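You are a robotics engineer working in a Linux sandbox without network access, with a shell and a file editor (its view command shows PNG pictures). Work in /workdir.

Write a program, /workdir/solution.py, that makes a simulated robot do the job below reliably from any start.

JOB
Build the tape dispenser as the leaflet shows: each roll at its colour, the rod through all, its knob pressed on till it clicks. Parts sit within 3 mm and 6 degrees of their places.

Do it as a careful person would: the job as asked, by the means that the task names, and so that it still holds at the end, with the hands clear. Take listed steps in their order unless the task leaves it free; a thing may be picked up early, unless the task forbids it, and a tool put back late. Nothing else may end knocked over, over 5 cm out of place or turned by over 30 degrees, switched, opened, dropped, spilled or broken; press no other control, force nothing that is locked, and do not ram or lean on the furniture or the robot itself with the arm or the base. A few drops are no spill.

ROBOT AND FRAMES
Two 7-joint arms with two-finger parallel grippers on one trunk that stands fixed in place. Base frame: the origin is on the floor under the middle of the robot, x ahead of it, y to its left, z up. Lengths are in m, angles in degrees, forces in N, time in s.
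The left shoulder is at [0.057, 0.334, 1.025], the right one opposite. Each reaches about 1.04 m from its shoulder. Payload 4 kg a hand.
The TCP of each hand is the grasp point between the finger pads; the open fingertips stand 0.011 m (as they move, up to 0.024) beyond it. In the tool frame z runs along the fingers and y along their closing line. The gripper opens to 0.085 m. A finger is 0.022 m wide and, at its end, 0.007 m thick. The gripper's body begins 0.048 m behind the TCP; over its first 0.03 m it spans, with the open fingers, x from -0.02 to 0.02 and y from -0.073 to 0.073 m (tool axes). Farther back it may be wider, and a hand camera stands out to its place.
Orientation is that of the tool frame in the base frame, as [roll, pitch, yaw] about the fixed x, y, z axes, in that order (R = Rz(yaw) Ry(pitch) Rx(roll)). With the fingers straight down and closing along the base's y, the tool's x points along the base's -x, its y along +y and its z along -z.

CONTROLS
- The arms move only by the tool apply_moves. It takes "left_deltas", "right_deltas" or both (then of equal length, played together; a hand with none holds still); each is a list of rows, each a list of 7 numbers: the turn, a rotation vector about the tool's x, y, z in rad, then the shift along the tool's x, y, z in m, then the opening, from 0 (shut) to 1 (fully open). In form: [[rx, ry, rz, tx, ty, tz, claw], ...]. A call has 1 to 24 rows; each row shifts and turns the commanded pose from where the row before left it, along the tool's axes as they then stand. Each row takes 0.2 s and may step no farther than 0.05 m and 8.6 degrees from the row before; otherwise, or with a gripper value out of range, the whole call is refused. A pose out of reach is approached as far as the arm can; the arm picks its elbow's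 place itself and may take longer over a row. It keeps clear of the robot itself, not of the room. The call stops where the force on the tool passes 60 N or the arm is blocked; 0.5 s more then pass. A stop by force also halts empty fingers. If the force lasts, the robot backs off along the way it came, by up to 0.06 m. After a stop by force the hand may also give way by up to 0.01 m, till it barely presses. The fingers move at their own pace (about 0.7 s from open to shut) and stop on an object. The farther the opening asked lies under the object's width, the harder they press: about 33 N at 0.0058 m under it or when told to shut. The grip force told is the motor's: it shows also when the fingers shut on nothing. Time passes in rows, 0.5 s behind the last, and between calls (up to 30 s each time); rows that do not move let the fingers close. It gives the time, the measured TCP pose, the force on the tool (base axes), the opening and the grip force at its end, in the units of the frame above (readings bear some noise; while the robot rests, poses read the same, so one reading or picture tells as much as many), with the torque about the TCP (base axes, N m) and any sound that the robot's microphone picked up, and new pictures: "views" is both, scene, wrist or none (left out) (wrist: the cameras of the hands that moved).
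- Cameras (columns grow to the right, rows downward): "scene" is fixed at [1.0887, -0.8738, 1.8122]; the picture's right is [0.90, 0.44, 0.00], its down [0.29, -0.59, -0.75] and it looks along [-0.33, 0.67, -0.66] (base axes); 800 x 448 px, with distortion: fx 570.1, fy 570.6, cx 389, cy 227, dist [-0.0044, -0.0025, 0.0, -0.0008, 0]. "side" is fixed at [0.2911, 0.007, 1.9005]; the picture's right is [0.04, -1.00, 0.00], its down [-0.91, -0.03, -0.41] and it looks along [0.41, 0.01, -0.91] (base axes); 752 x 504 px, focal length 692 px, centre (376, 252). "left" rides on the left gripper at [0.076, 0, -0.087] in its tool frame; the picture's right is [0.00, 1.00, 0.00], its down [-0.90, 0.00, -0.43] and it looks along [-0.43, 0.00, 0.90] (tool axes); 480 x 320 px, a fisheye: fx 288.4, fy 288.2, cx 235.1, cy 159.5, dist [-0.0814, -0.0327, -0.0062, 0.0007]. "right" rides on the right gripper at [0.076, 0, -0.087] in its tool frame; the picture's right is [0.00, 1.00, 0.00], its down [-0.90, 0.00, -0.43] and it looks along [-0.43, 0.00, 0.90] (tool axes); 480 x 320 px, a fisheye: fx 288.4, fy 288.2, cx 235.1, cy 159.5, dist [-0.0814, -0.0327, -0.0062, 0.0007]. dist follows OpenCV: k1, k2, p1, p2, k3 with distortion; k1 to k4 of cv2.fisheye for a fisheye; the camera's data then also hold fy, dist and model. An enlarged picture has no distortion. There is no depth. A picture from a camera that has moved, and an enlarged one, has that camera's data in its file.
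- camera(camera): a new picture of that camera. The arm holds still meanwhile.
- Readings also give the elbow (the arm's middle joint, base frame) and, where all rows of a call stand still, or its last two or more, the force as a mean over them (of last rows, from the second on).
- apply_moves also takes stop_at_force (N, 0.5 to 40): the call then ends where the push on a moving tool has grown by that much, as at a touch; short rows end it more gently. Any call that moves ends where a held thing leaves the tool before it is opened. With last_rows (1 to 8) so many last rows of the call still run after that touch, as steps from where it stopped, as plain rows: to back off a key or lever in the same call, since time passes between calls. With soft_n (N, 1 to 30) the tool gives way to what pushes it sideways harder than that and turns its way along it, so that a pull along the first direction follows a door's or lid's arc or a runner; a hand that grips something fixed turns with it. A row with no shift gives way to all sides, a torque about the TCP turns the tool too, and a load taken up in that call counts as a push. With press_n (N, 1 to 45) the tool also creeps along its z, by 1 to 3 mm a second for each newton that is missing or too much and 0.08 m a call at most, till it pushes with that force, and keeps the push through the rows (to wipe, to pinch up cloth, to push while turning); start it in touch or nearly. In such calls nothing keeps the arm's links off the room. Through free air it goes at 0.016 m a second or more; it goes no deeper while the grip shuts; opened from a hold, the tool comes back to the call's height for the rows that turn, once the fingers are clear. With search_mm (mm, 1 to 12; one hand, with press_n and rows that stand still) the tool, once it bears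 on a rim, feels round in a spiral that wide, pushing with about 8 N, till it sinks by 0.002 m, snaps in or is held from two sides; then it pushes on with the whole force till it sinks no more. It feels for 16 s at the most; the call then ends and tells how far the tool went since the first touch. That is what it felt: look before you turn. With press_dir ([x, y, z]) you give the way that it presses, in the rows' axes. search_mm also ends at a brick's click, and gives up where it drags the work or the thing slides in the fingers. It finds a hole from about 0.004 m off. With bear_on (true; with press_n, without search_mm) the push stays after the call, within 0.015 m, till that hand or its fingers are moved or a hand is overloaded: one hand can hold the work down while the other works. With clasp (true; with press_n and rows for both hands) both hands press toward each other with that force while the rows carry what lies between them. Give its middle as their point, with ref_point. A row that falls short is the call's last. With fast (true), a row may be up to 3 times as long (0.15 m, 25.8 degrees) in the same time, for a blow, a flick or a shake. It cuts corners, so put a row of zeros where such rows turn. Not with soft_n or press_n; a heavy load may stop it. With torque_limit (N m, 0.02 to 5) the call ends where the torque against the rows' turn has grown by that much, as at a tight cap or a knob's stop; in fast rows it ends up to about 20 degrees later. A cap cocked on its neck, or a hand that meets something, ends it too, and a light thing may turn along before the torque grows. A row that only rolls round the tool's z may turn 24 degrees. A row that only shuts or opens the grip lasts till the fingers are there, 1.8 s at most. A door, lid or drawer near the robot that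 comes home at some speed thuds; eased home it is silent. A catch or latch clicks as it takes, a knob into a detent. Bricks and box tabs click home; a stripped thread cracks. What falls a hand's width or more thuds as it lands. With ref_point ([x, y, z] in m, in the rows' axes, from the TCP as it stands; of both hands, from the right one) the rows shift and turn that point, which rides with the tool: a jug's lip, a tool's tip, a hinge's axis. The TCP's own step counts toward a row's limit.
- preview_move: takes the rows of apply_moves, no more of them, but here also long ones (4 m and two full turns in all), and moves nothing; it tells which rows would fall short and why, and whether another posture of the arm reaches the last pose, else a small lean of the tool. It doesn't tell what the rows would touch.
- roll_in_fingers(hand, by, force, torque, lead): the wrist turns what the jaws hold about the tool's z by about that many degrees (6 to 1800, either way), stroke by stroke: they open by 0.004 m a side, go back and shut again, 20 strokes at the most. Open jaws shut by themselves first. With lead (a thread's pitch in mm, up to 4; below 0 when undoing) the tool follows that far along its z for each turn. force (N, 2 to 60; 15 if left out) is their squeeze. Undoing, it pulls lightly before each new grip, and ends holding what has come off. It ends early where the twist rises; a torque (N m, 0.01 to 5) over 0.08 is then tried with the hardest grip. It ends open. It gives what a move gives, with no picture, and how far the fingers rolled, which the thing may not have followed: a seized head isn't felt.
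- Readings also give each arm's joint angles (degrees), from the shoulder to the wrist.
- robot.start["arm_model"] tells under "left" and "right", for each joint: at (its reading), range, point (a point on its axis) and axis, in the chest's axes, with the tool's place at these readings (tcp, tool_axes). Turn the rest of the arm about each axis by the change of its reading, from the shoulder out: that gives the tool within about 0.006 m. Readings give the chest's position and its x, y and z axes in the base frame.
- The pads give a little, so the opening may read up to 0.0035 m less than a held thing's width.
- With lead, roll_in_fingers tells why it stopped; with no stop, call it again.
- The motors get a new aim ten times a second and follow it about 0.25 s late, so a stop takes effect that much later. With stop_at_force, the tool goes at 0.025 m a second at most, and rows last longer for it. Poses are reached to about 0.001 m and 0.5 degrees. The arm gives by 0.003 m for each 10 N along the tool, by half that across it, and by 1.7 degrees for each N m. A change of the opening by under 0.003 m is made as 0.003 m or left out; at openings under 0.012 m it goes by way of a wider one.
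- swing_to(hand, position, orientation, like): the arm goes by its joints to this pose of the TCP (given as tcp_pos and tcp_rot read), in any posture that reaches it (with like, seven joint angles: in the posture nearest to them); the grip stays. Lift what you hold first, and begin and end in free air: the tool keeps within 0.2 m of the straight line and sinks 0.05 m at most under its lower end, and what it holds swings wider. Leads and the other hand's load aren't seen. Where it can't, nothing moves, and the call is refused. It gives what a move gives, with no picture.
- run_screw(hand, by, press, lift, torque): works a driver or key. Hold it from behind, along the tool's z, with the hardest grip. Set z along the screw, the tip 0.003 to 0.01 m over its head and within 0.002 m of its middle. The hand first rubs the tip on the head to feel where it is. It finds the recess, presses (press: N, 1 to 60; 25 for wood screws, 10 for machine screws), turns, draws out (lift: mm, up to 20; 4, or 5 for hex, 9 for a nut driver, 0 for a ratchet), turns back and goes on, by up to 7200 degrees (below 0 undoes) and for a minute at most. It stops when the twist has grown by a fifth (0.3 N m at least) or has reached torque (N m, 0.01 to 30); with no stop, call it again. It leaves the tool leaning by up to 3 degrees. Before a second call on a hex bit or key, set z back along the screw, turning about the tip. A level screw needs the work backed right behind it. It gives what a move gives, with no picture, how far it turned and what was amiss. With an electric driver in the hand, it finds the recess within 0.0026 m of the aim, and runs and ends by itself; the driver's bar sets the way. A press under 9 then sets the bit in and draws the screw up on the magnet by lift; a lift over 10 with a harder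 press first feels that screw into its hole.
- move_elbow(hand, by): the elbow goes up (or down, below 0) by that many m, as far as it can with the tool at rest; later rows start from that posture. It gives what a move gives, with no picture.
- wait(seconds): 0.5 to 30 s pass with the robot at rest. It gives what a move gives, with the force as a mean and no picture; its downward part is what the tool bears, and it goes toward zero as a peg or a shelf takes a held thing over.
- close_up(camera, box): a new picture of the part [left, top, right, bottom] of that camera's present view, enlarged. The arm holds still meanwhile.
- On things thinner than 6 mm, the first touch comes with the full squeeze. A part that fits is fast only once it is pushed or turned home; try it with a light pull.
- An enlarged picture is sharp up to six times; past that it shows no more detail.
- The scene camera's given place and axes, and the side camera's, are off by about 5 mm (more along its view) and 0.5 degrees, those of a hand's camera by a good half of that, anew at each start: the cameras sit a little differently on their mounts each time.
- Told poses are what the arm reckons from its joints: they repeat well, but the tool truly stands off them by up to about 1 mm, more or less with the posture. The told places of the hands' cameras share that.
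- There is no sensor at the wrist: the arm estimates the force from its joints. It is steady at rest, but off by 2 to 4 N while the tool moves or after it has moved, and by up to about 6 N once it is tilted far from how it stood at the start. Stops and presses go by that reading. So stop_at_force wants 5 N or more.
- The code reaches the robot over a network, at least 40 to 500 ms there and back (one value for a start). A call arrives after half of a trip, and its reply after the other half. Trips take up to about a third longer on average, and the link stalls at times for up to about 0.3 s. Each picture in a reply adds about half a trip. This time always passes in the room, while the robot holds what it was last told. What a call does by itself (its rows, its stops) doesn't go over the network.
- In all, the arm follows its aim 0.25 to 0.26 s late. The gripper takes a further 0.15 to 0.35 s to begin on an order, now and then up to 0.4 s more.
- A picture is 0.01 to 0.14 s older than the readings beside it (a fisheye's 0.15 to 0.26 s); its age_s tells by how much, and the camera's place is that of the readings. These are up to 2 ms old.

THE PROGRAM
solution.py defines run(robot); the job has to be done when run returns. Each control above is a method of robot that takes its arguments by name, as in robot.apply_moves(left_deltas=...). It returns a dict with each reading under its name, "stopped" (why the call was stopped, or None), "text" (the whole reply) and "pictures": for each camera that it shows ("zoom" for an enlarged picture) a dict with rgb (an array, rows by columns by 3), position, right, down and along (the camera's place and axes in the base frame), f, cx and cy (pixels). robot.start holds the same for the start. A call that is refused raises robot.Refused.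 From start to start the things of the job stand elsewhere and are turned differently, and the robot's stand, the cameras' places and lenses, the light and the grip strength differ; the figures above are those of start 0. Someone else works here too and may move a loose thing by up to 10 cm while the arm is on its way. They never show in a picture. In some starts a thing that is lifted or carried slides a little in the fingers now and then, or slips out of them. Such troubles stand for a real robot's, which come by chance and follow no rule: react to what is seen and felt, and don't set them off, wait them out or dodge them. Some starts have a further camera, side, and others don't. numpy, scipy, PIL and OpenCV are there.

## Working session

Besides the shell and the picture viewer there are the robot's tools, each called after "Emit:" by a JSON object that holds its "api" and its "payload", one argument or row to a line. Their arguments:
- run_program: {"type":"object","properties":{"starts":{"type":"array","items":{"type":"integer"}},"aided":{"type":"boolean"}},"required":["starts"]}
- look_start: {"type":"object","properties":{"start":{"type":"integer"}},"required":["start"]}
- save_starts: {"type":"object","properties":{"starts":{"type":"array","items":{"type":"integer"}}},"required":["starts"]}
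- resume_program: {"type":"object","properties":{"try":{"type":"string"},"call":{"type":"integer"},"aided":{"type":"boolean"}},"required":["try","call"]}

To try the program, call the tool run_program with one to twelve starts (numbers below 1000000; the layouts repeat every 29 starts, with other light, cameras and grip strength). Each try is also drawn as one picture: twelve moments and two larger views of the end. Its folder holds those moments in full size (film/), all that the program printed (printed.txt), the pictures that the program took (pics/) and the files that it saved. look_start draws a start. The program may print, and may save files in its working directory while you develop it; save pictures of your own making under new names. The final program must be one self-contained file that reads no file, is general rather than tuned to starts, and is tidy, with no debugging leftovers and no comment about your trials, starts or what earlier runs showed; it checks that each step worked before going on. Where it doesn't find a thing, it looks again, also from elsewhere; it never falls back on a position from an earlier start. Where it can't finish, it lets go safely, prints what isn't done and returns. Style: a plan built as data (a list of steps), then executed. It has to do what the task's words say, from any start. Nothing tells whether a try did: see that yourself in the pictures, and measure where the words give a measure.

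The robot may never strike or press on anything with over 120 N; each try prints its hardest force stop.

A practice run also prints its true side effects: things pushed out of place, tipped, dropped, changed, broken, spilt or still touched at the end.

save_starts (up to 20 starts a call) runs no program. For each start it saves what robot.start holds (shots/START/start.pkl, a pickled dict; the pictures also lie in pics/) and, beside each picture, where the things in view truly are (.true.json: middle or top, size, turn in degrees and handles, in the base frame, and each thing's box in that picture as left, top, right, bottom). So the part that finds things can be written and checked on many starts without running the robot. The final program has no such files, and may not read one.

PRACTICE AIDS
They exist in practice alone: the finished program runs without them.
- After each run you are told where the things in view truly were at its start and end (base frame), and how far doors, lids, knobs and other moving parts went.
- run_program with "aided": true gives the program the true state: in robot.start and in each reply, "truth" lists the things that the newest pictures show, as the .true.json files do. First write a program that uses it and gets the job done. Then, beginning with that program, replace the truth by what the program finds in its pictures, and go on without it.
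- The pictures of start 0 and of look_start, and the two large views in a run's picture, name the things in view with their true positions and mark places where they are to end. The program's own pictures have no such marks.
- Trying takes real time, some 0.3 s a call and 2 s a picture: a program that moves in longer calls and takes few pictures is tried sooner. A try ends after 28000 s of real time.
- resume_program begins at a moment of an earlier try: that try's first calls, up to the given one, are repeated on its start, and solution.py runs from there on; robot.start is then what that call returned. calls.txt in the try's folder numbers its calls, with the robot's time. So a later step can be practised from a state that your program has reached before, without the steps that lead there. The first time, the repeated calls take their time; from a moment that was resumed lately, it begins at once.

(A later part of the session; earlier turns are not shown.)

```bash
cd /workdir && cat src/70_job.py
```

```text
# ---------------------------------------------------------------- the job

@dataclass
class Choice:
    """A way to take a part: by which of its frames, with which grasp, and where that frame ends in the base's."""
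    frame: np.ndarray
    grasp: Grasp
    place: np.ndarray = None


class Job:
    def __init__(self, robot):
        self.robot = robot
        self.left, self.right = self.hands = Hand(robot, "left"), Hand(robot, "right")
        self.scene = Scene(*self.hands)

    # ---- choosing grasps

    def endings(self, hand, part, place, run_up):
        """The grasps with which the hand can build the part in: each with its cost and its way of lying there."""
        def effort(place, grasp):
            return max(hand.effort(shift(z=z) @ self.scene.base.frame @ place @ move @ grasp.tool)
                       for move in (np.eye(4), shift(y=run_up)) for z in (0, 0.07))

        places = likenesses(part, place) if part.kind in ("rod", "knob") else [place]
        ends = [(grasp, min(places, key=lambda place: effort(place, grasp))) for grasp in GRASPS[part.kind]]
        return [(grasp.cost + effort(end, grasp), grasp, end) for grasp, end in ends if effort(end, grasp) < np.inf]

    def feasible(self, hand, part, options):
        """Of the costed choices, those that the hand can reach without touching anything else, easiest first."""
        obstacles = self.scene.stands + self.scene.things(part)
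        tools = [choice.frame @ choice.grasp.tool for _, choice in options]
        costs = [cost + max(hand.effort(tool), hand.effort(shift(z=0.07) @ tool)) for (cost, _), tool in zip(options, tools)]
        for index in np.argsort(costs):
            tool, choice = tools[index], options[index][1]
            if (costs[index] < np.inf and clearance(tool, choice.grasp, obstacles, way_out(tool)) > 0.001
                    and hand.reaches(tool)):
                yield choice

    def direct_choice(self, hand, part, place, run_up):
        options = [(cost, Choice(frame, grasp, end)) for cost, grasp, end in self.endings(hand, part, place, run_up)
                   for frame in likenesses(part, part.frame)]
        return next(self.feasible(hand, part, options), None)

    def edge_choice(self, hand, part, place, run_up):
        """A grasp across the edges of a fallen part from which the other hand can take it over."""
        options = [(grasp.cost, Choice(part.frame, grasp)) for grasp in edge_grasps(part)]
        endings = self.endings(self.scene.other(hand), part, place, run_up)
        return next((choice for choice in self.feasible(hand, part, options)
                     if self.meeting(hand, part, choice.grasp.tool, choice.grasp.width, endings)), None)

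    def interim_choice(self, hand, part, *_):
        """A grasp by which the rod or the knob can be laid back on its stand, however it lies."""
        options = [(grasp.cost, Choice(levelled(part.frame) @ turn("y", spin), grasp)) for grasp in REGRIPS[part.kind]
                   if self.laying_back(hand, part, grasp) is not None for spin in range(0, 360, 15)]
        return next(self.feasible(hand, part, options), None)

    def laying_back(self, hand, part, grasp):
        """The tool's pose at which the part, held so, lies on its stand; or None."""
        options = [(yaw / 100, Choice(frame, grasp)) for yaw in ((0, 180) if part.kind == "knob" else (0,))
                   for frame in likenesses(part, part.rest @ turn("z", yaw))[::3]]
        return next((choice.frame @ grasp.tool for choice in self.feasible(hand, part, options)), None)

    def meeting(self, giver, part, tool, width, endings):
        """Where to hold the part out, and the other hand's choice, its frame given in the part's; or None."""
        taker = self.scene.other(giver)
        position = (0.6, np.clip(self.scene.base.frame[1, 3], -0.08, 0.08), TABLE + 0.17)
        spins = [turn("y", spin) for spin in (range(0, 360, 30) if part.round else [0])]
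        options = []
        for (cost, grasp, end), spin, flip, forward in itertools.product(endings, spins, (0, 180), (10, 30)):
            choice = Choice(spin @ turn("z", flip), grasp, end)
            tools = {giver: tool, taker: choice.frame @ grasp.tool}
            if tools[giver][:3, 2] @ tools[taker][:3, 2] < 0.2:
                frame = meeting_frame(tools[self.left], tools[self.right], position, forward)
                options.append((cost + sum(hand.effort(frame @ tools[hand]) for hand in tools), frame, choice))
        for cost, frame, choice in sorted(options, key=lambda option: option[0])[:40]:
            second = frame @ choice.frame @ choice.grasp.tool
            if (cost < np.inf and clearance(second, choice.grasp, gripper_at(frame @ tool, width), -second[:3, 2]) > 0.003
                    and giver.reaches(frame @ tool) and taker.reaches(second)):
                return frame, choice
        return None

    # ---- getting a part into a hand

    def pick_up(self, hand, part, choice, chooser):
        """Takes the part, watching it on the way in, and lifts it clear; gives the choice that it was taken by."""
        scene = self.scene
        scene.make_room(hand)
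        turning = np.array([part is not scene.rod, 1, 1])       # the rod's pitch does not show from behind its head
        freedom = (0.002, 2 * turning) if has_tumbled(part) else ((0.004, 0.004, 0.001), (1, 1, 3) * turning)
        for _ in range(4):
            if choice is None:
                raise Trouble(f"the {part} needs another kind of grip")
            part.frame, tool = choice.frame, choice.frame @ choice.grasp.tool
            hand.opening = choice.grasp.opening
            hand.go(shift(*0.055 * way_out(tool)) @ tool)
            if not scene.track(hand, part, *freedom, 0.008):
                break
            distance, angle = gap(part.frame, choice.frame)
            if distance < 0.01 and angle < 8:
                tool = part.frame @ choice.grasp.tool
                hand.move(shift(*0.045 * way_out(tool)) @ tool)
                if not (hand.feel(tool, 0.02, 7) and scene.has_stayed(hand, part)):
                    break
                for neighbour in scene.parts:
                    neighbour.doubtful |= leans_on(neighbour, part)
                hand.take(part, choice.grasp)
                depth = scene.rod_depth() if part is scene.rod else 0
                way = -depth * part.frame[:3, 1] * (1, 1, 0) if depth else 0.025 * way_out(tool)
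                hand.move(shift(*way) @ tool, 0.015)
                hand.rise()
                return choice
            choice = chooser()
        part.doubtful = True
        raise Trouble(f"the {part} is not where it was")

    def hand_over(self, giver, place, run_up):
        """Passes the load to the other hand, which takes it by its faces; gives that hand's choice."""
        scene, part, taker = self.scene, giver.load, self.scene.other(giver)
        scene.track_load(giver)
        meeting = self.meeting(giver, part, inv(giver.held), giver.width, self.endings(taker, part, place, run_up))
        if meeting is None:
            raise Trouble(f"the {part} cannot be handed over")
        frame, choice = meeting
        giver.go(frame @ inv(giver.held))
        scene.track_load(giver)
        taker.opening = choice.grasp.opening
        for back in (0.09, 0.05):
            taker.move(part.frame @ choice.frame @ choice.grasp.tool @ shift(z=-back))
            if not scene.track(taker, part, 0.002, 2):
                raise Trouble(f"the {taker.name} hand does not see the {part} that is held out to it")
            giver.held = inv(giver.tcp) @ part.frame
        try:
            if not taker.feel(part.frame @ choice.frame @ choice.grasp.tool, 0.01):
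                raise Trouble("the hands got in each other's way")
            taker.take(part, choice.grasp)
        except Trouble:
            taker.move(taker.aim @ shift(z=-0.06), 0.02)
            raise
        taker.taken_at = shift(*frame[:2, 3], TABLE + part.height - 0.004) @ choice.grasp.tool
        giver.release(0.013)
        giver.move(giver.aim @ shift(z=-0.08), 0.02)
        scene.make_room(taker)
        return choice

    def fetch(self, hands, parts, place, run_up=0.0):
        """Gets the easiest of the parts into one of the hands; gives that hand and where the part's frame is to end."""
        scene = self.scene
        for part in [scene.base, *parts]:
            if part.doubtful:
                scene.find(part)
        parts = sorted(parts, key=lambda part: (not scene.on_base(part), has_tumbled(part), gap(part.frame, scene.base.frame)[0]))
        ways = [self.direct_choice, self.interim_choice if parts[0].kind in REGRIPS else self.edge_choice]
        for way, part, hand in itertools.product(ways, parts, hands):
            chooser = functools.partial(way, hand, part, place, run_up)
            choice = chooser()
            if choice is None:
                continue
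            choice = self.pick_up(hand, part, choice, chooser)
            if way == self.direct_choice:
                return hand, choice.place
            if way == self.edge_choice:
                return scene.other(hand), self.hand_over(hand, place, run_up).place
            hand.taken_at = self.laying_back(hand, part, choice.grasp)
            raise Trouble(f"the {part} has to go back on its stand for a new grip")
        parts[0].doubtful = True
        if parts[0].kind not in REGRIPS:
            self.drag(parts[0])
        raise Trouble(f"the {parts[0]} cannot be gripped where it lies")

    def drag(self, part):
        """Presses the fingertips on a fallen part and draws it to where it has more room."""
        scene, hand, way = self.scene, self.scene.nearer_hand(part), self.scene.way_into_open(part)
        top = shift(*part.frame[:2, 3], part.corners()[:, 2].max() + 0.003)
        options = [(0, Choice(top, grasp_at((0, 0, pad_dip(angle)), lean(angle) @ turn("z", yaw), 0.034, 0.034)))
                   for angle in (0, 15, 30) for yaw in (0, 45, -45, 90, -90)]
        for choice in itertools.islice(self.feasible(hand, part, options), int(way.any())):
            tool, hand.opening = top @ choice.grasp.tool, choice.grasp.opening
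            scene.make_room(hand)
            hand.go(tool)
            hand.move(shift(z=0.005) @ tool, 0.02)
            if not hand.feel(shift(z=-0.015) @ tool):
                hand.play(hand.rows(shift(*way) @ hand.aim, 0.004), press_n=8, press_dir=(-tool[2, :3]).tolist())
                hand.aim, part.frame = hand.tcp.copy(), shift(*way) @ part.frame

    def put_back(self, hand):
        """Sets the hand's load, if it has one, down where it was taken."""
        if hand.load:
            self.scene.make_room(hand)
            hand.go(hand.taken_at)
            hand.feel(hand.taken_at, 0.02)
            hand.load.doubtful = True
            hand.release()

    def recover(self):
        """Leaves both hands empty and clear of everything."""
        for action, hand in itertools.product([self.put_back, Hand.rise] * 2, self.hands):
            try:
                action(hand)
            except (Trouble, self.robot.Refused) as trouble:
                print(f"While clearing the {hand.name} hand: {trouble}")

    # ---- the steps

    def look_around(self):
        for hand in self.hands:
            hand.opening = OPEN
            hand.swing(hand.home)
            hand.calibrate()
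        self.scene = Scene(*self.hands)
        self.scene.survey()

    def see_base(self, hand, view):
        """Checks the base's pose once view() has placed the hand, and looks for the base if it has been moved."""
        for _ in range(3):
            view()
            if self.scene.track_base(hand):
                return
            self.scene.find(self.scene.base)
            self.scene.make_room(hand)
        raise Trouble("the base cannot be made out")

    def watch_base(self, point=(0, 0.03, 0)):
        self.see_base(self.left, lambda: self.left.face(apply(self.scene.base.frame, point), Scene.OVERHEAD))

    def lower_in(self, hand, place, seat):
        """Lowers the load to the place, lets go, and checks that it has settled on its seat."""
        scene, part, grasp = self.scene, hand.load, hand.grasp
        for ahead in (0, -0.0015, 0.0015):
            self.see_base(hand, lambda: hand.go(scene.base.frame @ place @ shift(x=-0.09) @ grasp.tool))
            scene.track_load(hand)
            tool = scene.base.frame @ place @ shift(x=ahead) @ inv(hand.held)
            if part.kind == "roll":
                tool[2, 3] = (scene.base.frame @ place @ grasp.tool)[2, 3]
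            hand.go(tool)
            hand.move(hand.above(tool, TABLE + (PARTITION_TOP if part.kind == "roll" else BASE_SIZE[2]) + 0.008), 0.02)
            if hand.feel(tool) or hand.tcp[2, 3] - tool[2, 3] < (0.006 if part.kind == "partition" else 0.01):
                break
        else:
            raise Trouble(f"the {part} does not go in")
        hand.release(0.008 if part.kind == "partition" else 0.006)
        self.settle(hand, part, seat)

    def offset(self, hand, part, seat):
        """How far the part is seen to be from its seat: along the rod and in all (m), and its tilt (degrees)."""
        scene, target = self.scene, self.scene.base.frame @ seat
        part.frame, loose = target, part is scene.knob and part.place is None
        freedom = (0.001, 0.002, 0.001 + 0.001 * loose), (2 + 3 * loose) * (part is not scene.rod)
        if not (scene.track(hand, part, *freedom, 0.005) or scene.examine(hand, part, target, tumbled=True)):
            scene.find(part)
        frames = [levelled(part.frame)] if part.kind in BACKINGS else likenesses(part, part.frame)
        return abs(apply(inv(target), part.frame[:3, 3])[1]), *min(gap(frame, target) for frame in frames)

    def settle(self, hand, part, seat):
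        """Checks that the part sits on its seat; a roll that stands to one side is moved into the middle."""
        for corrections in range(3):
            hand.rise()
            hand.grip(0.06)
            along, distance, angle = self.offset(hand, part, seat)
            if along < (0.0016 + 0.0003 * corrections if part.kind == "roll" else 0.003) and distance < 0.004 and angle < 5:
                part.frame, part.place = self.scene.base.frame @ seat, seat
                return
            if part.kind != "roll" or distance > 0.008 or corrections == 2:
                raise Trouble(f"the {part} does not sit in its place")
            self.centre(hand, part, shift(z=ROLL_RELEASE - ROLL_SEAT) @ seat)

    def centre(self, hand, roll, place):
        """Lifts a roll a little by its top and lets it go at the place."""
        endings = self.endings(hand, roll, place, 0)
        if not endings:
            raise Trouble(f"the {hand.name} hand cannot reach the {roll}")
        target, grasp = self.scene.base.frame @ place, min(endings, key=lambda ending: ending[0])[1]
        tool, hand.opening = target @ shift(y=(inv(target) @ roll.frame)[1, 3]) @ grasp.tool, ROLL_WIDTH + 0.008
        hand.go(tool)
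        hand.move(shift(z=0.015) @ tool)
        if hand.feel(tool):
            hand.take(roll, grasp)
            hand.move(shift(z=0.004) @ tool)
            hand.move(shift(z=0.004) @ target @ grasp.tool)
            hand.release(0.006)

    def seat_partition(self, slot):
        seat = shift(0, SLOTS[slot], PARTITION_SEAT)
        loose = [part for part in self.scene.partitions if part.place is None]
        self.lower_in(*self.fetch(self.hands, loose, shift(z=-0.0005) @ seat), seat)

    def seat_roll(self, cradle):
        roll = self.scene.rolls[self.scene.marks[cradle]]
        self.lower_in(*self.fetch(self.hands[::-1], [roll], shift(0, CRADLES[cradle], ROLL_RELEASE)),
                      shift(0, CRADLES[cradle], ROLL_SEAT))

    def sight(self, hand, side, obstacles):
        """The base's frame as the hand sees the outermost partition and its hole from that side."""
        base, pieces = self.scene.base.frame, end_face(side)
        picture = hand.look(apply(base, pieces[1].solid.vertices), 4)
        fit = fit_pose([picture], pieces, base, (0.002, 0.0004, 0.0015, 0, 0, 0), obstacles, (0.004, 0.002, 0.001, 0.0006))
        if fit.share < 0.3:
            raise Trouble("the hole for the rod is not to be seen")
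        return fit.frame

    def aim_rod(self, start):
        """Brings the rod's tip before the first hole; gives the base's frame as seen from there."""
        hand, rod, base = self.right, self.scene.rod, self.scene.base.frame
        hand.move(base @ start @ inv(hand.held), 0.02)
        for _ in range(3):
            tip = box((0.03, 0.07, 0.04), (0, ROD_TIP - 0.02, 0))
            pictures = [hand.look(solid.vertices) for solid in (rod.solids()[0], tip.at(rod.frame))]
            fit = fit_pose(pictures, rod_part(STEEL_ON_WOOD).pieces, rod.frame, (0.0004, 0.002, 0.003, 0, 0, 0.7),
                           reaches=(0.008, 0.004, 0.002, 0.001))
            pitch = rod_pitch(pictures[1], fit.frame)
            if fit.share < 0.3 or pitch is None:
                break
            rod.frame = fit.frame @ turn("x", pitch)
            hand.held, base = inv(hand.tcp) @ rod.frame, self.sight(hand, -1, rod.solids())
            miss = np.linalg.norm(apply(base @ start, (0, ROD_TIP, 0)) - apply(rod.frame, (0, ROD_TIP, 0)))
            hand.move(base @ start @ inv(hand.held))
            if miss < 0.003:
                return base
        raise Trouble("the rod's tip cannot be brought before the hole")

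    def thread_rod(self):
        scene, hand, rod = self.scene, self.right, self.scene.rod
        travel = ROD_TIP - HEAD_HALF
        run_up = shift(y=-travel - 0.016)
        _, place = self.fetch([hand], [rod], shift(0, ROD_HOME - 0.0005, HOLE_HEIGHT), run_up[1, 3])
        hand.go(scene.base.frame @ place @ run_up @ inv(hand.held))
        self.left.opening = OPEN
        for _ in range(3):
            self.watch_base()
            hand.go(scene.base.frame @ place @ run_up @ inv(hand.held))
            base, before = self.aim_rod(place @ run_up), scene.base.frame
            for depth in [PITCH * i + 0.01 for i in range(len(SLOTS))] + [travel]:
                free = hand.feel(base @ place @ shift(y=depth - travel) @ inv(hand.held))
                if not (scene.track_base(self.left) and free and gap(scene.base.frame, before)[0] < 0.004):
                    break
            else:
                hand.release(0.012)
                rod.place, rod.pieces[1].look = shift(0, ROD_HOME, ROD_REST), None
                scene.move_base(scene.base.frame)
                hand.move(shift(*-0.02 * base[:3, 1]) @ hand.aim)
                return
            hand.move(base @ place @ run_up @ inv(hand.held), 0.01)
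        raise Trouble("the rod does not pass through the holes")

    def back(self, hand, part):
        """Sets the hand's shut fingers just behind the rod's head or the knob."""
        stop = min((frame @ BACKINGS[part.kind] for frame in likenesses(part, part.frame)), key=hand.effort)
        behind = shift(*0.015 * hand.side * part.frame[:3, 1]) @ stop
        if gap(hand.aim, stop)[0] > 0.025:
            hand.go(behind)
            hand.move(behind, 0.02)
        hand.grip(0)
        hand.move(stop, 0.005)

    def both(self, along, count, **options):
        """Moves the left and the right hand so far along the rod; tells whether a click was heard."""
        axis = self.scene.base.frame[:3, 1]
        left, right = (hand.rows(shift(*way * axis) @ hand.aim, count=count) + hand.still()
                       for hand, way in zip(self.hands, along))
        reply = self.robot.apply_moves(left_deltas=left, right_deltas=right, **options)
        for hand in self.hands:
            hand.read(reply)
            hand.aim = hand.tcp.copy()
        return "snap" in str(reply.get("heard"))

    def offer_knob(self):
        """Pushes the knob over the rod's tip as far as its catch."""
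        scene, hand, knob = self.scene, self.left, self.scene.knob
        run_up, seat = shift(y=KNOB_DEPTH + 0.016), shift(0, ROD_HOME + KNOB_ON_ROD, ROD_REST)
        _, place = self.fetch([hand], [knob], seat, run_up[1, 3])
        self.watch_base((-0.03, 0.06, 0))
        self.right.opening = 0
        self.back(self.right, scene.rod)
        hand.go(scene.base.frame @ place @ run_up @ inv(hand.held))
        for x, z in KNOB_TRIES:
            hand.move(scene.base.frame @ place @ run_up @ inv(hand.held), 0.02)
            scene.track_load(hand)
            base = self.sight(hand, 1, scene.rod.solids() + knob.solids()) @ shift(x, 0, z)
            hand.move(base @ place @ shift(y=KNOB_DEPTH + 0.005) @ inv(hand.held), 0.005)
            hand.feel(base @ place @ shift(y=-0.003) @ inv(hand.held), 0.002, 6)
            short = apply(inv(base @ place), knob.frame[:3, 3])[1]
            if short < 0.004:
                hand.release(0.011)
                hand.move(shift(*0.024 * base[:3, 1]) @ hand.aim, 0.005)
                return self.check_knob(shift(y=short) @ seat)
        raise Trouble("the knob does not go onto the rod")

    def check_knob(self, place):
        knob = self.scene.knob
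        knob.place = None
        if self.offset(self.left, knob, place)[1] > 0.007:
            raise Trouble("the knob has come off the rod")
        knob.frame, knob.place = self.scene.base.frame @ place, place

    def press_knob(self):
        """Presses knob and rod together between both hands, harder and harder, till it clicks."""
        scene, knob = self.scene, self.scene.knob
        if knob.place is None:
            self.offer_knob()
        self.back(self.right, scene.rod)
        self.back(self.left, knob)
        clicked = any(self.both((0, 0), 7, clasp=True, press_n=force) for force in (6, 12, 18, 24, 32, 39, 45))
        for way in (0.0015, -0.003) if clicked else ():       # leaves the rod in the middle of its play
            self.both((way, way), 4, clasp=True, press_n=6)
        self.both((0.04, -0.04), 8)
        if not clicked:
            self.left.grip(0.04)
            self.check_knob(knob.place)
            raise Trouble("the knob did not click")
        scene.rod.place, knob.place = (shift(0, ROD_HOME - 0.001 + y, ROD_REST) for y in (0, KNOB_ON_ROD))

    def check_all(self):
        scene = self.scene
        for part in [scene.rod, *(scene.rolls[colour] for colour in scene.marks[::-1]), scene.knob]:
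            hand = self.left if part is not scene.rod else self.right
            scene.make_room(hand)
            hand.opening = 0.06
            self.see_base(hand, lambda: hand.face(part.frame[:3, 3], Scene.OVERHEAD))
            self.settle(hand, part, part.place)

    def withdraw(self):
        for hand in self.hands:
            hand.go(hand.aside)
```

```bash
cd /workdir && cat src/50_hand.py src/80_plan.py && sed -n '471,520p' runs/028_start25/log.txt | cut -c1-240
```

```text
# ---------------------------------------------------------------- the hands

class Trouble(Exception):
    """A step did not work out."""


class Hand:
    NATURAL = np.array([0.0, 40.0, 0.0, 90.0, 0.0, 40.0, 0.0])

    def __init__(self, robot, name):
        self.robot, self.name = robot, name
        self.side = 1 if name == "left" else -1
        self.model = robot.start["arm_model"][name]
        self.chest = pose(robot.start["chest position"], np.array(robot.start["chest axes"]).T)
        self.shoulder = apply(self.chest, self.model["point"][1])
        self.home = shift(0.6, 0.3 * self.side, 1.0) @ lean(25) @ CAMERA_AHEAD
        self.aside = shift(0.48, 0.46 * self.side, 1.03) @ lean(25) @ CAMERA_AHEAD
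        self.mount, self.white, self.lens = MOUNT, (128, 128, 128), None
        self.load = self.held = self.grasp = self.taken_at = None
        self.read(robot.start)
        self.aim, self.opening = self.tcp.copy(), min(self.width, OPEN)

    def read(self, reply):
        turned = Rotation.from_euler("xyz", reply[f"{self.name}_tcp_rot"], degrees=True)
        self.tcp = pose(reply[f"{self.name}_tcp_pos"], turned.as_matrix())
        self.force = np.array(reply[f"{self.name}_contact_force"])
        self.width = reply[f"{self.name}_grip_width"]
        self.joints = np.array(reply[f"{self.name}_joint angles"])
        if reply.get("stopped"):
            self.aim = self.tcp.copy()
        if self.load and self.width < self.grasp.width - 0.004:
            lost, self.load = self.load, None
            lost.doubtful = True
            raise Trouble(f"the {lost} slipped out of the {self.name} hand")
        if self.load:
            self.load.frame = self.tcp @ self.held

    # ---- kinematics

    def tool_at(self, joints):
        frame = self.chest
        for angle, zero, point, axis in zip(joints, self.model["at"], self.model["point"], self.model["axis"]):
            rotation = cv2.Rodrigues(np.radians(angle - zero) * np.array(axis))[0]
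            frame = frame @ pose(point - rotation @ point, rotation)
        return frame @ pose(self.model["tcp"], np.array(self.model["tool_axes"]).T)

    def posture_for(self, target):
        """Joint angles that come nearest to the target with the elbow up and the wrist unwound."""
        def misses(joints):
            tool = self.tool_at(joints)
            return np.r_[1000 * (tool[:3, 3] - target[:3, 3]), 200 * rotation_between(tool, target),
                         (joints - self.NATURAL) * (0.002, 0.002, 0.02, 0.002, 0.005, 0.002, 0.002)]
        bounds = (np.array(self.model["range"]) + (5, -5)).T
        return least_squares(misses, self.NATURAL, bounds=bounds, max_nfev=60).x

    def effort(self, target):
        """How awkward the pose is: tilted, twisted, near the arm's full stretch, or with the wrist bent back."""
        reach = apply(target, (0, 0, -WRIST_LENGTH)) - self.shoulder
        stretch = np.linalg.norm(reach)
        if not 0.3 < stretch < 0.725 or target[2, 2] > -0.35:
            return np.inf
        forearm = np.arcsin(reach[2] / stretch) - np.arccos((FOREARM**2 + stretch**2 - UPPER_ARM**2) / (2 * FOREARM * stretch))
        bend = np.degrees(forearm - np.arctan2(target[2, 2], target[:2, 2] @ unit(reach[:2])))
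        return 1 + target[2, 2] + 0.1 * (1 - target[0, 0]) + 50 * max(stretch - 0.685, 0) + max(1 - bend / 20, 0)

    def reaches(self, target):
        distance, angle = gap(self.tool_at(self.posture_for(target)), target)
        return distance < 0.001 and angle < 0.5

    def solids(self):
        return gripper_at(self.tcp, self.width)

    def above(self, target, height=CLEAR_HEIGHT):
        """The pose over the target at which the hand and its load are clear of everything."""
        points = [solid.vertices for solid in gripper_at(target, self.grasp.width if self.load else self.opening)]
        if self.load:
            points.append(self.load.corners(target @ self.held))
        return shift(z=max(height - np.vstack(points)[:, 2].min(), 0)) @ target

    # ---- moving

    def rows(self, target, step=0.04, count=1):
        """Rows that lead from the commanded pose straight to the target."""
        distance, angle = gap(self.aim, target)
        count = max(count, int(np.ceil(max(distance / step, angle / 7))))
        spin, way = rotation_between(self.aim, target) / count, (target[:3, 3] - self.aim[:3, 3]) / count
        rows = []
        for i in range(count):
            axes = self.aim[:3, :3] @ Rotation.from_rotvec(spin * i).as_matrix()
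            rows.append([*map(float, spin), *map(float, axes.T @ way), self.opening / OPEN])
        self.aim = target.copy()
        return rows

    def still(self, count=1):
        return [[0.0] * 6 + [self.opening / OPEN]] * count

    def play(self, rows, **options):
        """Plays rows, and tells whether they ran to their end."""
        for first in range(0, len(rows), 24):
            reply = self.robot.apply_moves(**{f"{self.name}_deltas": rows[first:first + 24]}, **options)
            self.read(reply)
            if reply["stopped"]:
                return False
        return True

    def feel(self, target, step=0.005, force=6):
        """Moves straight to the target unless it touches something first; tells whether it got there."""
        return self.play(self.rows(target, step) + self.still(), stop_at_force=force)

    def move(self, target, step=0.04):
        """Moves straight to the target through free air."""
        for _ in range(2):
            ended = self.play(self.rows(target, step) + self.still(3))
            distance, angle = gap(self.tcp, target)
            if distance < 0.003 and angle < 1.5:
                self.aim = halfway(self.aim, self.tcp)      # part of a small miss is friction, which does not last
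                return
            self.aim = self.tcp.copy()
            if not ended:
                break
        raise Trouble(f"the {self.name} hand did not get where it was sent")

    def rise(self):
        clear = self.above(self.aim)
        if clear[2, 3] > self.aim[2, 3] + 0.001:
            self.move(clear, 0.025)

    def go(self, target):
        """Travels over everything to the target, or as low over it as is clear."""
        self.rise()
        if abs(self.joints[2]) > 85 or abs(self.joints[4]) > 100:       # the arm has wound itself up
            self.play(self.rows(self.above(self.aim, CLEAR_HEIGHT + 0.08)))
            self.swing(self.aside)
        target = self.above(target)
        distance, angle = gap(self.aim, target)
        if angle > 75:
            middle = self.tool_at((self.joints + self.posture_for(target)) / 2)
            self.move(self.above(pose(halfway(self.aim, target)[:3, 3], middle[:3, :3])))
        if distance > 0.001 or angle > 0.5:
            self.move(target)

    def swing(self, target):
        """Goes by the joints into the natural posture for a high target."""
        orientation = Rotation.from_matrix(target[:3, :3]).as_euler("xyz", degrees=True)
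        self.read(self.robot.swing_to(hand=self.name, position=target[:3, 3].tolist(),
                                      orientation=orientation.tolist(), like=self.posture_for(target).tolist()))
        self.aim = self.tcp.copy()
        self.move(target)

    def grip(self, opening):
        self.opening = opening
        self.play(self.still())

    def take(self, part, grasp):
        """Shuts the fingers on the part and checks by their opening that they have it."""
        self.grip(0)
        if abs(self.width - grasp.width) > 0.0035:
            part.doubtful = True
            self.grip(min(max(grasp.opening, self.width + 0.008), OPEN))
            raise Trouble(f"the fingers did not close on the {part} as they should")
        self.load, self.grasp, self.held, self.taken_at = part, grasp, inv(grasp.tool), self.tcp

    def release(self, margin=0.01):
        self.load = None
        self.opening = min(self.width + margin, OPEN)
        self.play(self.still(5))

    # ---- looking

    def look(self, points=None, margin=14):
        """A picture from the hand's camera; with points, enlarged to the part that shows them."""
        frame = self.tcp @ self.mount
        if points is None:
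            data = self.robot.camera(camera=self.name)["pictures"][self.name]
        else:
            whole = Picture(self.lens, frame)
            pixels = whole.project(points)
            low = np.clip(pixels.min(0) - margin, 0, whole.size - 60)
            high = np.clip(pixels.max(0) + margin, low + 60, whole.size)
            data = self.robot.close_up(camera=self.name, box=[int(value) for value in (*low, *high)])["pictures"]["zoom"]
        return Picture(data, frame, self.white, self.solids()[:6])

    def face(self, point, view):
        """Takes the camera to this offset from the point, or as near to it as the arm stretches."""
        for back in sorted(np.arange(-0.2, 0.3, 0.02), key=abs):
            offset = np.subtract(view, (back, 0, 0))
            angle = np.clip(17 + np.degrees(np.arctan2(-offset[0], offset[2])), 0, 55)
            tool = pose(point + offset, (lean(angle) @ CAMERA_AHEAD @ self.mount)[:3, :3]) @ inv(self.mount)
            if self.effort(self.above(tool)) < 1:
                return self.go(tool)
        raise Trouble(f"the {self.name} hand cannot look there")

    def calibrate(self):
        """Takes the white balance from the table, and the camera's true mount from the open fingers."""
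        self.lens = self.robot.camera(camera=self.name)["pictures"][self.name]
        self.white = table_white(self.lens["rgb"])
        pads = pad_pieces(self.width)
        pictures = [self.look(apply(self.tcp, piece.solid.vertices), 18) for piece in pads]
        for picture in pictures:
            picture.fingers = []
        fit = fit_pose(pictures, pads, self.tcp, (0.004, 0.004, 0.004, 0.4, 0.4, 0.4),
                       reaches=(0.008, 0.007, 0.004, 0.002, 0.001, 0.0005, 0.0003))
        if fit.share < 0.5:
            raise Trouble(f"the {self.name} camera does not show its fingers clearly")
        self.mount = inv(fit.frame) @ self.tcp @ self.mount


# ---------------------------------------------------------------- the plan

@dataclass
class Step:
    name: str
    action: object
    arguments: tuple = ()
    attempts: int = 8


PLAN = [
    Step("find the parts", Job.look_around, attempts=2),
    *(Step(f"partition into slot {slot + 1}", Job.seat_partition, (slot,)) for slot in range(len(SLOTS))),
    *(Step(f"roll onto mark {cradle + 1}", Job.seat_roll, (cradle,)) for cradle in range(len(CRADLES))),
    Step("rod through all", Job.thread_rod),
    Step("knob onto the rod", Job.offer_knob),
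    Step("knob pressed till it clicks", Job.press_knob, attempts=3),
    Step("last look at rod, rolls and knob", Job.check_all, attempts=2),
    Step("hands clear", Job.withdraw, attempts=2),
]


def carry_out(job, step):
    for _ in range(step.attempts):
        try:
            step.action(job, *step.arguments)
            return True
        except (Trouble, job.robot.Refused) as trouble:
            print(f"{step.name}: {trouble}")
            job.recover()
    return False


def run(robot):
    job = Job(robot)
    for index, step in enumerate(PLAN):
        if not carry_out(job, step):
            carry_out(job, PLAN[-1])
            print("Not done:", "; ".join(step.name for step in PLAN[index:-1] or [step]))
            return
    print("The dispenser is built.")
STEP #402 last look at rod, rolls and knob
    #403 t706.4 apply l p [688.1 344.9 850.8] F [-0.4, -1.9, 0.4] w 0.0195 q [ -2  54  16  60 -29  72 -73]
    #404 t707.5 apply l p [662.  359.5 872.4] F [0.0, -0.9, 1.5] w 0.0 q [ -3  47  14  70 -26  65 -60] stopped in row 2 (left hand): the held thing left the tool; the commanded pose is now the measured one
SAY last look at rod, rolls and knob: the left hand did not get where it was sent
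  state 2
    #405 t709.6 apply r p [716.3  16.2 850.5] F [-0.6, 0.1, 1.0] w 0.0 q [ 21  60  11  54 -45  59 -77]
    #406 t712.4 apply l p [571.2 409.4 951.6] F [-0.5, -1.1, 0.7] w 0.0 q [-14  25   4  96 -20  48 -14]
    #407 t715.2 apply l p [ 480.1  460.8 1030.1] F [-0.5, -1.8, 0.1] w 0.0 q [-25   4   0 111 -14  43  33]
    #408 t718.0 apply r p [678.9  49.3 891.3] F [-0.4, -0.2, 1.2] w 0.0605 q [ 35  56  18  47 -22  66 -61]
    #409 t720.9 apply r p [641.   81.9 932.2] F [-0.1, -0.4, -0.5] w 0.0605 q [ 53  48  23  62   0  52 -40]
  #410 f123 v[110] track_base base 0.36/0.00/169 d [2.9 0.  0.8 0.  0.  0.3] err [  3.5 -38.9   1. ] yaw -0.3 tilt 0
    #411 t725.8 apply r p [ 480.4 -459.5 1030.2] F [-0.2, 0.2, 0.5] w 0.0605 q [  1   4  27 112 -19  43  37]
    #412 t729.1 apply l p [630.  181.1 932.2] F [-0.4, -0.4, 0.4] w 0.0 q [ 20  29   2  95  12  32 -28]
  #413 search v[111] base 0.6s 0.52 [ 704  223  740    0    0 -174] err [0.6 1.8 0. ] yaw | 0.35 [ 697  297  740    0    0 -176] err [-6.3 75.7  0. ] y|
    #414 t731.9 apply l p [632.6 222.3 903.7] F [-1.3, -2.0, 0.2] w 0.0 q [ 15  30   2 100  12  25 -24]
  #415 search v[112] base 0.4s 0.45 [ 703  222  740    0    0 -174] err [-0.1  1.3  0. ] y| 0.34 [ 706  193  740    0    0 -175] err [  2.8 -28.    0. |
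  #415 f124 v[112] best_fit base 0.89/0.84/244 d [-0.1  1.1  0.3  0.   0.   0.1] err [-0.3  2.3  0.3] yaw -0.1 tilt 0
  #415 f125 v[112] best_fit base 0.35/0.03/102 d [-0.1  1.7  0.6  0.   0.   0.8] err [  2.6 -26.4   0.6] yaw -0.1 tilt 0
  #415 f126 v[112] best_fit base 0.44/0.04/131 d [-0.3  5.3  0.6  0.   0.  -0.1] err [-2.1 19.1  0.6] yaw -0.1 tilt 0
  #415 f127 v[112] best_fit base 0.89/0.84/244 d [-0.8  0.7  0.3  0.   0.  -0.4] err [-0.3  2.3  0.3] yaw -0.1 tilt 0
    #416 t736.3 apply l p [ 481.2  460.5 1029.8] F [-0.4, -1.1, 0.6] w 0.0 q [-33   5  -9 110 -14  43  33]
    #417 t740.9 apply r p [640.4 123.3 931. ] F [0.3, -1.2, 1.6] w 0.0605 q [ 54  53  21  52   0  58 -43]
  #418 f128 v[113] track_base base 0.91/0.76/423 d [ 0.3 -3.2  0.1  0.   0.  -0.2] err [ 0.3 -0.8  0.4] yaw -0.4 tilt 0
    #419 t742.5 apply r p [640.4 123.1 931.1] F [0.3, -1.3, 1.5] w 0.0605 q [ 54  53  21  52   0  58 -43]
  #420 f129 v[114] offset rod 0.38/0.32/18 d [ 1.9 -1.1  1.   0.   0.   0. ] err [ 3.7  9.6 -9.6] yaw -41.4 tilt 82
    #421 t745.0 apply r p [612.  216.4 928.8] F [0.7, -0.6, 0.1] w 0.0605 q [ 64  59  27  44   5  58 -55]
    #423 t748.0 apply r p [434.5 346.5 860.7] F [0.2, -1.8, 1.6] w 0.0605 q [ 92  75  44  43  14  59 -88]
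    #425 t751.1 apply r p [597.1 216.2 859.9] F [-0.4, -2.1, 0.3] w 0.0605 q [ 80  65  42  67  17  32 -80]
    #427 t754.0 apply r p [650.2  86.1 863.8] F [-0.4, 0.5, 0.6] w 0.0605 q [ 47  54  13  60   5  49 -44]
    #429 t756.7 apply r p [637.1 216.8 859.2] F [-0.1, -0.9, 0.4] w 0.0605 q [ 58  66  20  40   8  56 -57]
  #430 search v[115, 116, 117, 118, 119] rod 6.7s 0.61 [ 716  107  784 -119  -34    8] err [  49.  -141.6  -9| 0.48 [723  99 765  38  35 -85] err [ 117.8 -109.6  -2|
  #430 f130 v[115, 116, 117, 118, 119] best_fit rod 0.95/0.86/11 d [ -2.9  -3.3  -2.4  -0.   -0.  -12.5] err [  56.5 -179.6  -32.3] yaw -20.7 tilt 82
  #430 f131 v[115, 116, 117, 118, 119] best_fit rod 0.92/0.82/11 d [ 2.8 -1.4 -0.6  0.   0.  -3.9] err [ -72.8 -133.8  -31.4] yaw 66.6 tilt 82
  #430 f132 v[115, 116, 117, 118, 119] best_fit rod 0.89/0.79/10 d [ 2.2  2.9 -1.8  0.  -0.  -8.4] err [-33.8 -13.6 -33.2] yaw -16.5 tilt 82
  #430 f133 v[115, 116, 117, 118, 119] best_fit rod 0.86/0.79/11 d [-2.1  1.9 -0.6  0.  -0.   1.8] err [ 97.8 -49.5 -32.1] yaw 72.4 tilt 82
  #430 f134 v[115, 116, 117, 118, 119] best_fit rod 0.74/0.36/9 d [-5.6 -3.8  7.7 -0.   0.   4.6] err [114.4 -96.1 -33.2] yaw 46.1 tilt 82
  #430 f135 v[115, 116, 117, 118, 119] best_fit rod 0.93/0.66/11 d [-5.4 13.7 12.9 -0.  -0.   4. ] err [ 8.2 -1.7  4.1] yaw -42.6 tilt 82
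  #430 f136 v[115, 116, 117, 118, 119] best_fit rod 0.70/0.28/8 d [ 6.   2.6  9.2 -0.   0.   5.8] err [ -78.6 -108.1  -32.3] yaw 47.3 tilt 82
  #430 f137 v[115, 116, 117, 118, 119] best_fit rod 0.95/0.59/11 d [  5.  -12.1  13.4   0.    0.    5.1] err [  25.1 -192.3  -25.2] yaw -41.5 tilt 82
  #430 f138 v[115, 116, 117, 118, 119] best_fit rod 0.95/0.69/11 d [  3.1 -10.7  -4.9   0.    0.    0.1] err [  5.7   0.2 -15.1] yaw -41.3 tilt 82
  #430 f139 v[115, 116, 117, 118, 119] best_fit rod 0.86/0.60/10 d [-9.9 -1.7 -1.1  0.   0.  -0.3] err [ -80.5 -104.4  -31.1] yaw 48.3 tilt 82
  #430 f140 v[115, 116, 117, 118, 119] best_fit rod 0.89/0.58/10 d [-3.3 10.4 -3.5  0.   0.   1.8] err [  27.9 -189.8  -33.8] yaw -39.5 tilt 82
  #430 f141 v[115, 116, 117, 118, 119] best_fit rod 0.64/0.54/7 d [ 6.7 -1.  -0.   0.  -0.  -1.6] err [105.6 -86.2 -30.2] yaw 47.0 tilt 82
  #430 f142 v[115, 116, 117, 118, 119] best_fit rod 0.93/0.68/11 d [-0.   0.1 -0.  -0.  -0.   0.9] err [  4.3   0.  -10.4] yaw -40.4 tilt 82
    #431 t770.8 apply r p [ 480.6 -460.6 1029.7] F [-0.2, -0.3, 1.0] w 0.0605 q [ -7   4  19 111 -18  43  37]
    #432 t774.2 apply l p [640.8 119.1 931.6] F [-0.8, -0.4, 0.6] w 0.0 q [ 23  33  -3  88  20  37 -39]
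  #433 search v[120] rod 2.0s 0.73 [724 109 752  77  21  43] err [ -5.4 -93.4  49.5| 0.63 [716 111 793 -13 129 124] err [  2.4 -91.7  92.9|
    #434 t778.4 apply l p [629.5 108.7 995. ] F [-0.3, -0.6, -0.3] w 0.0 q [ 24  28  -4  84  18  46 -38]
    #436 t781.1 apply l p [643.8 238.6 926.7] F [-0.6, -1.9, 1.0] w 0.0 q [  6  30  -7  94  14  34 -22]
    #438 t783.8 apply l p [621.3 108.4 921.2] F [-1.0, -1.7, 1.6] w 0.0 q [ 46  31  22 105  30  14 -57]
```

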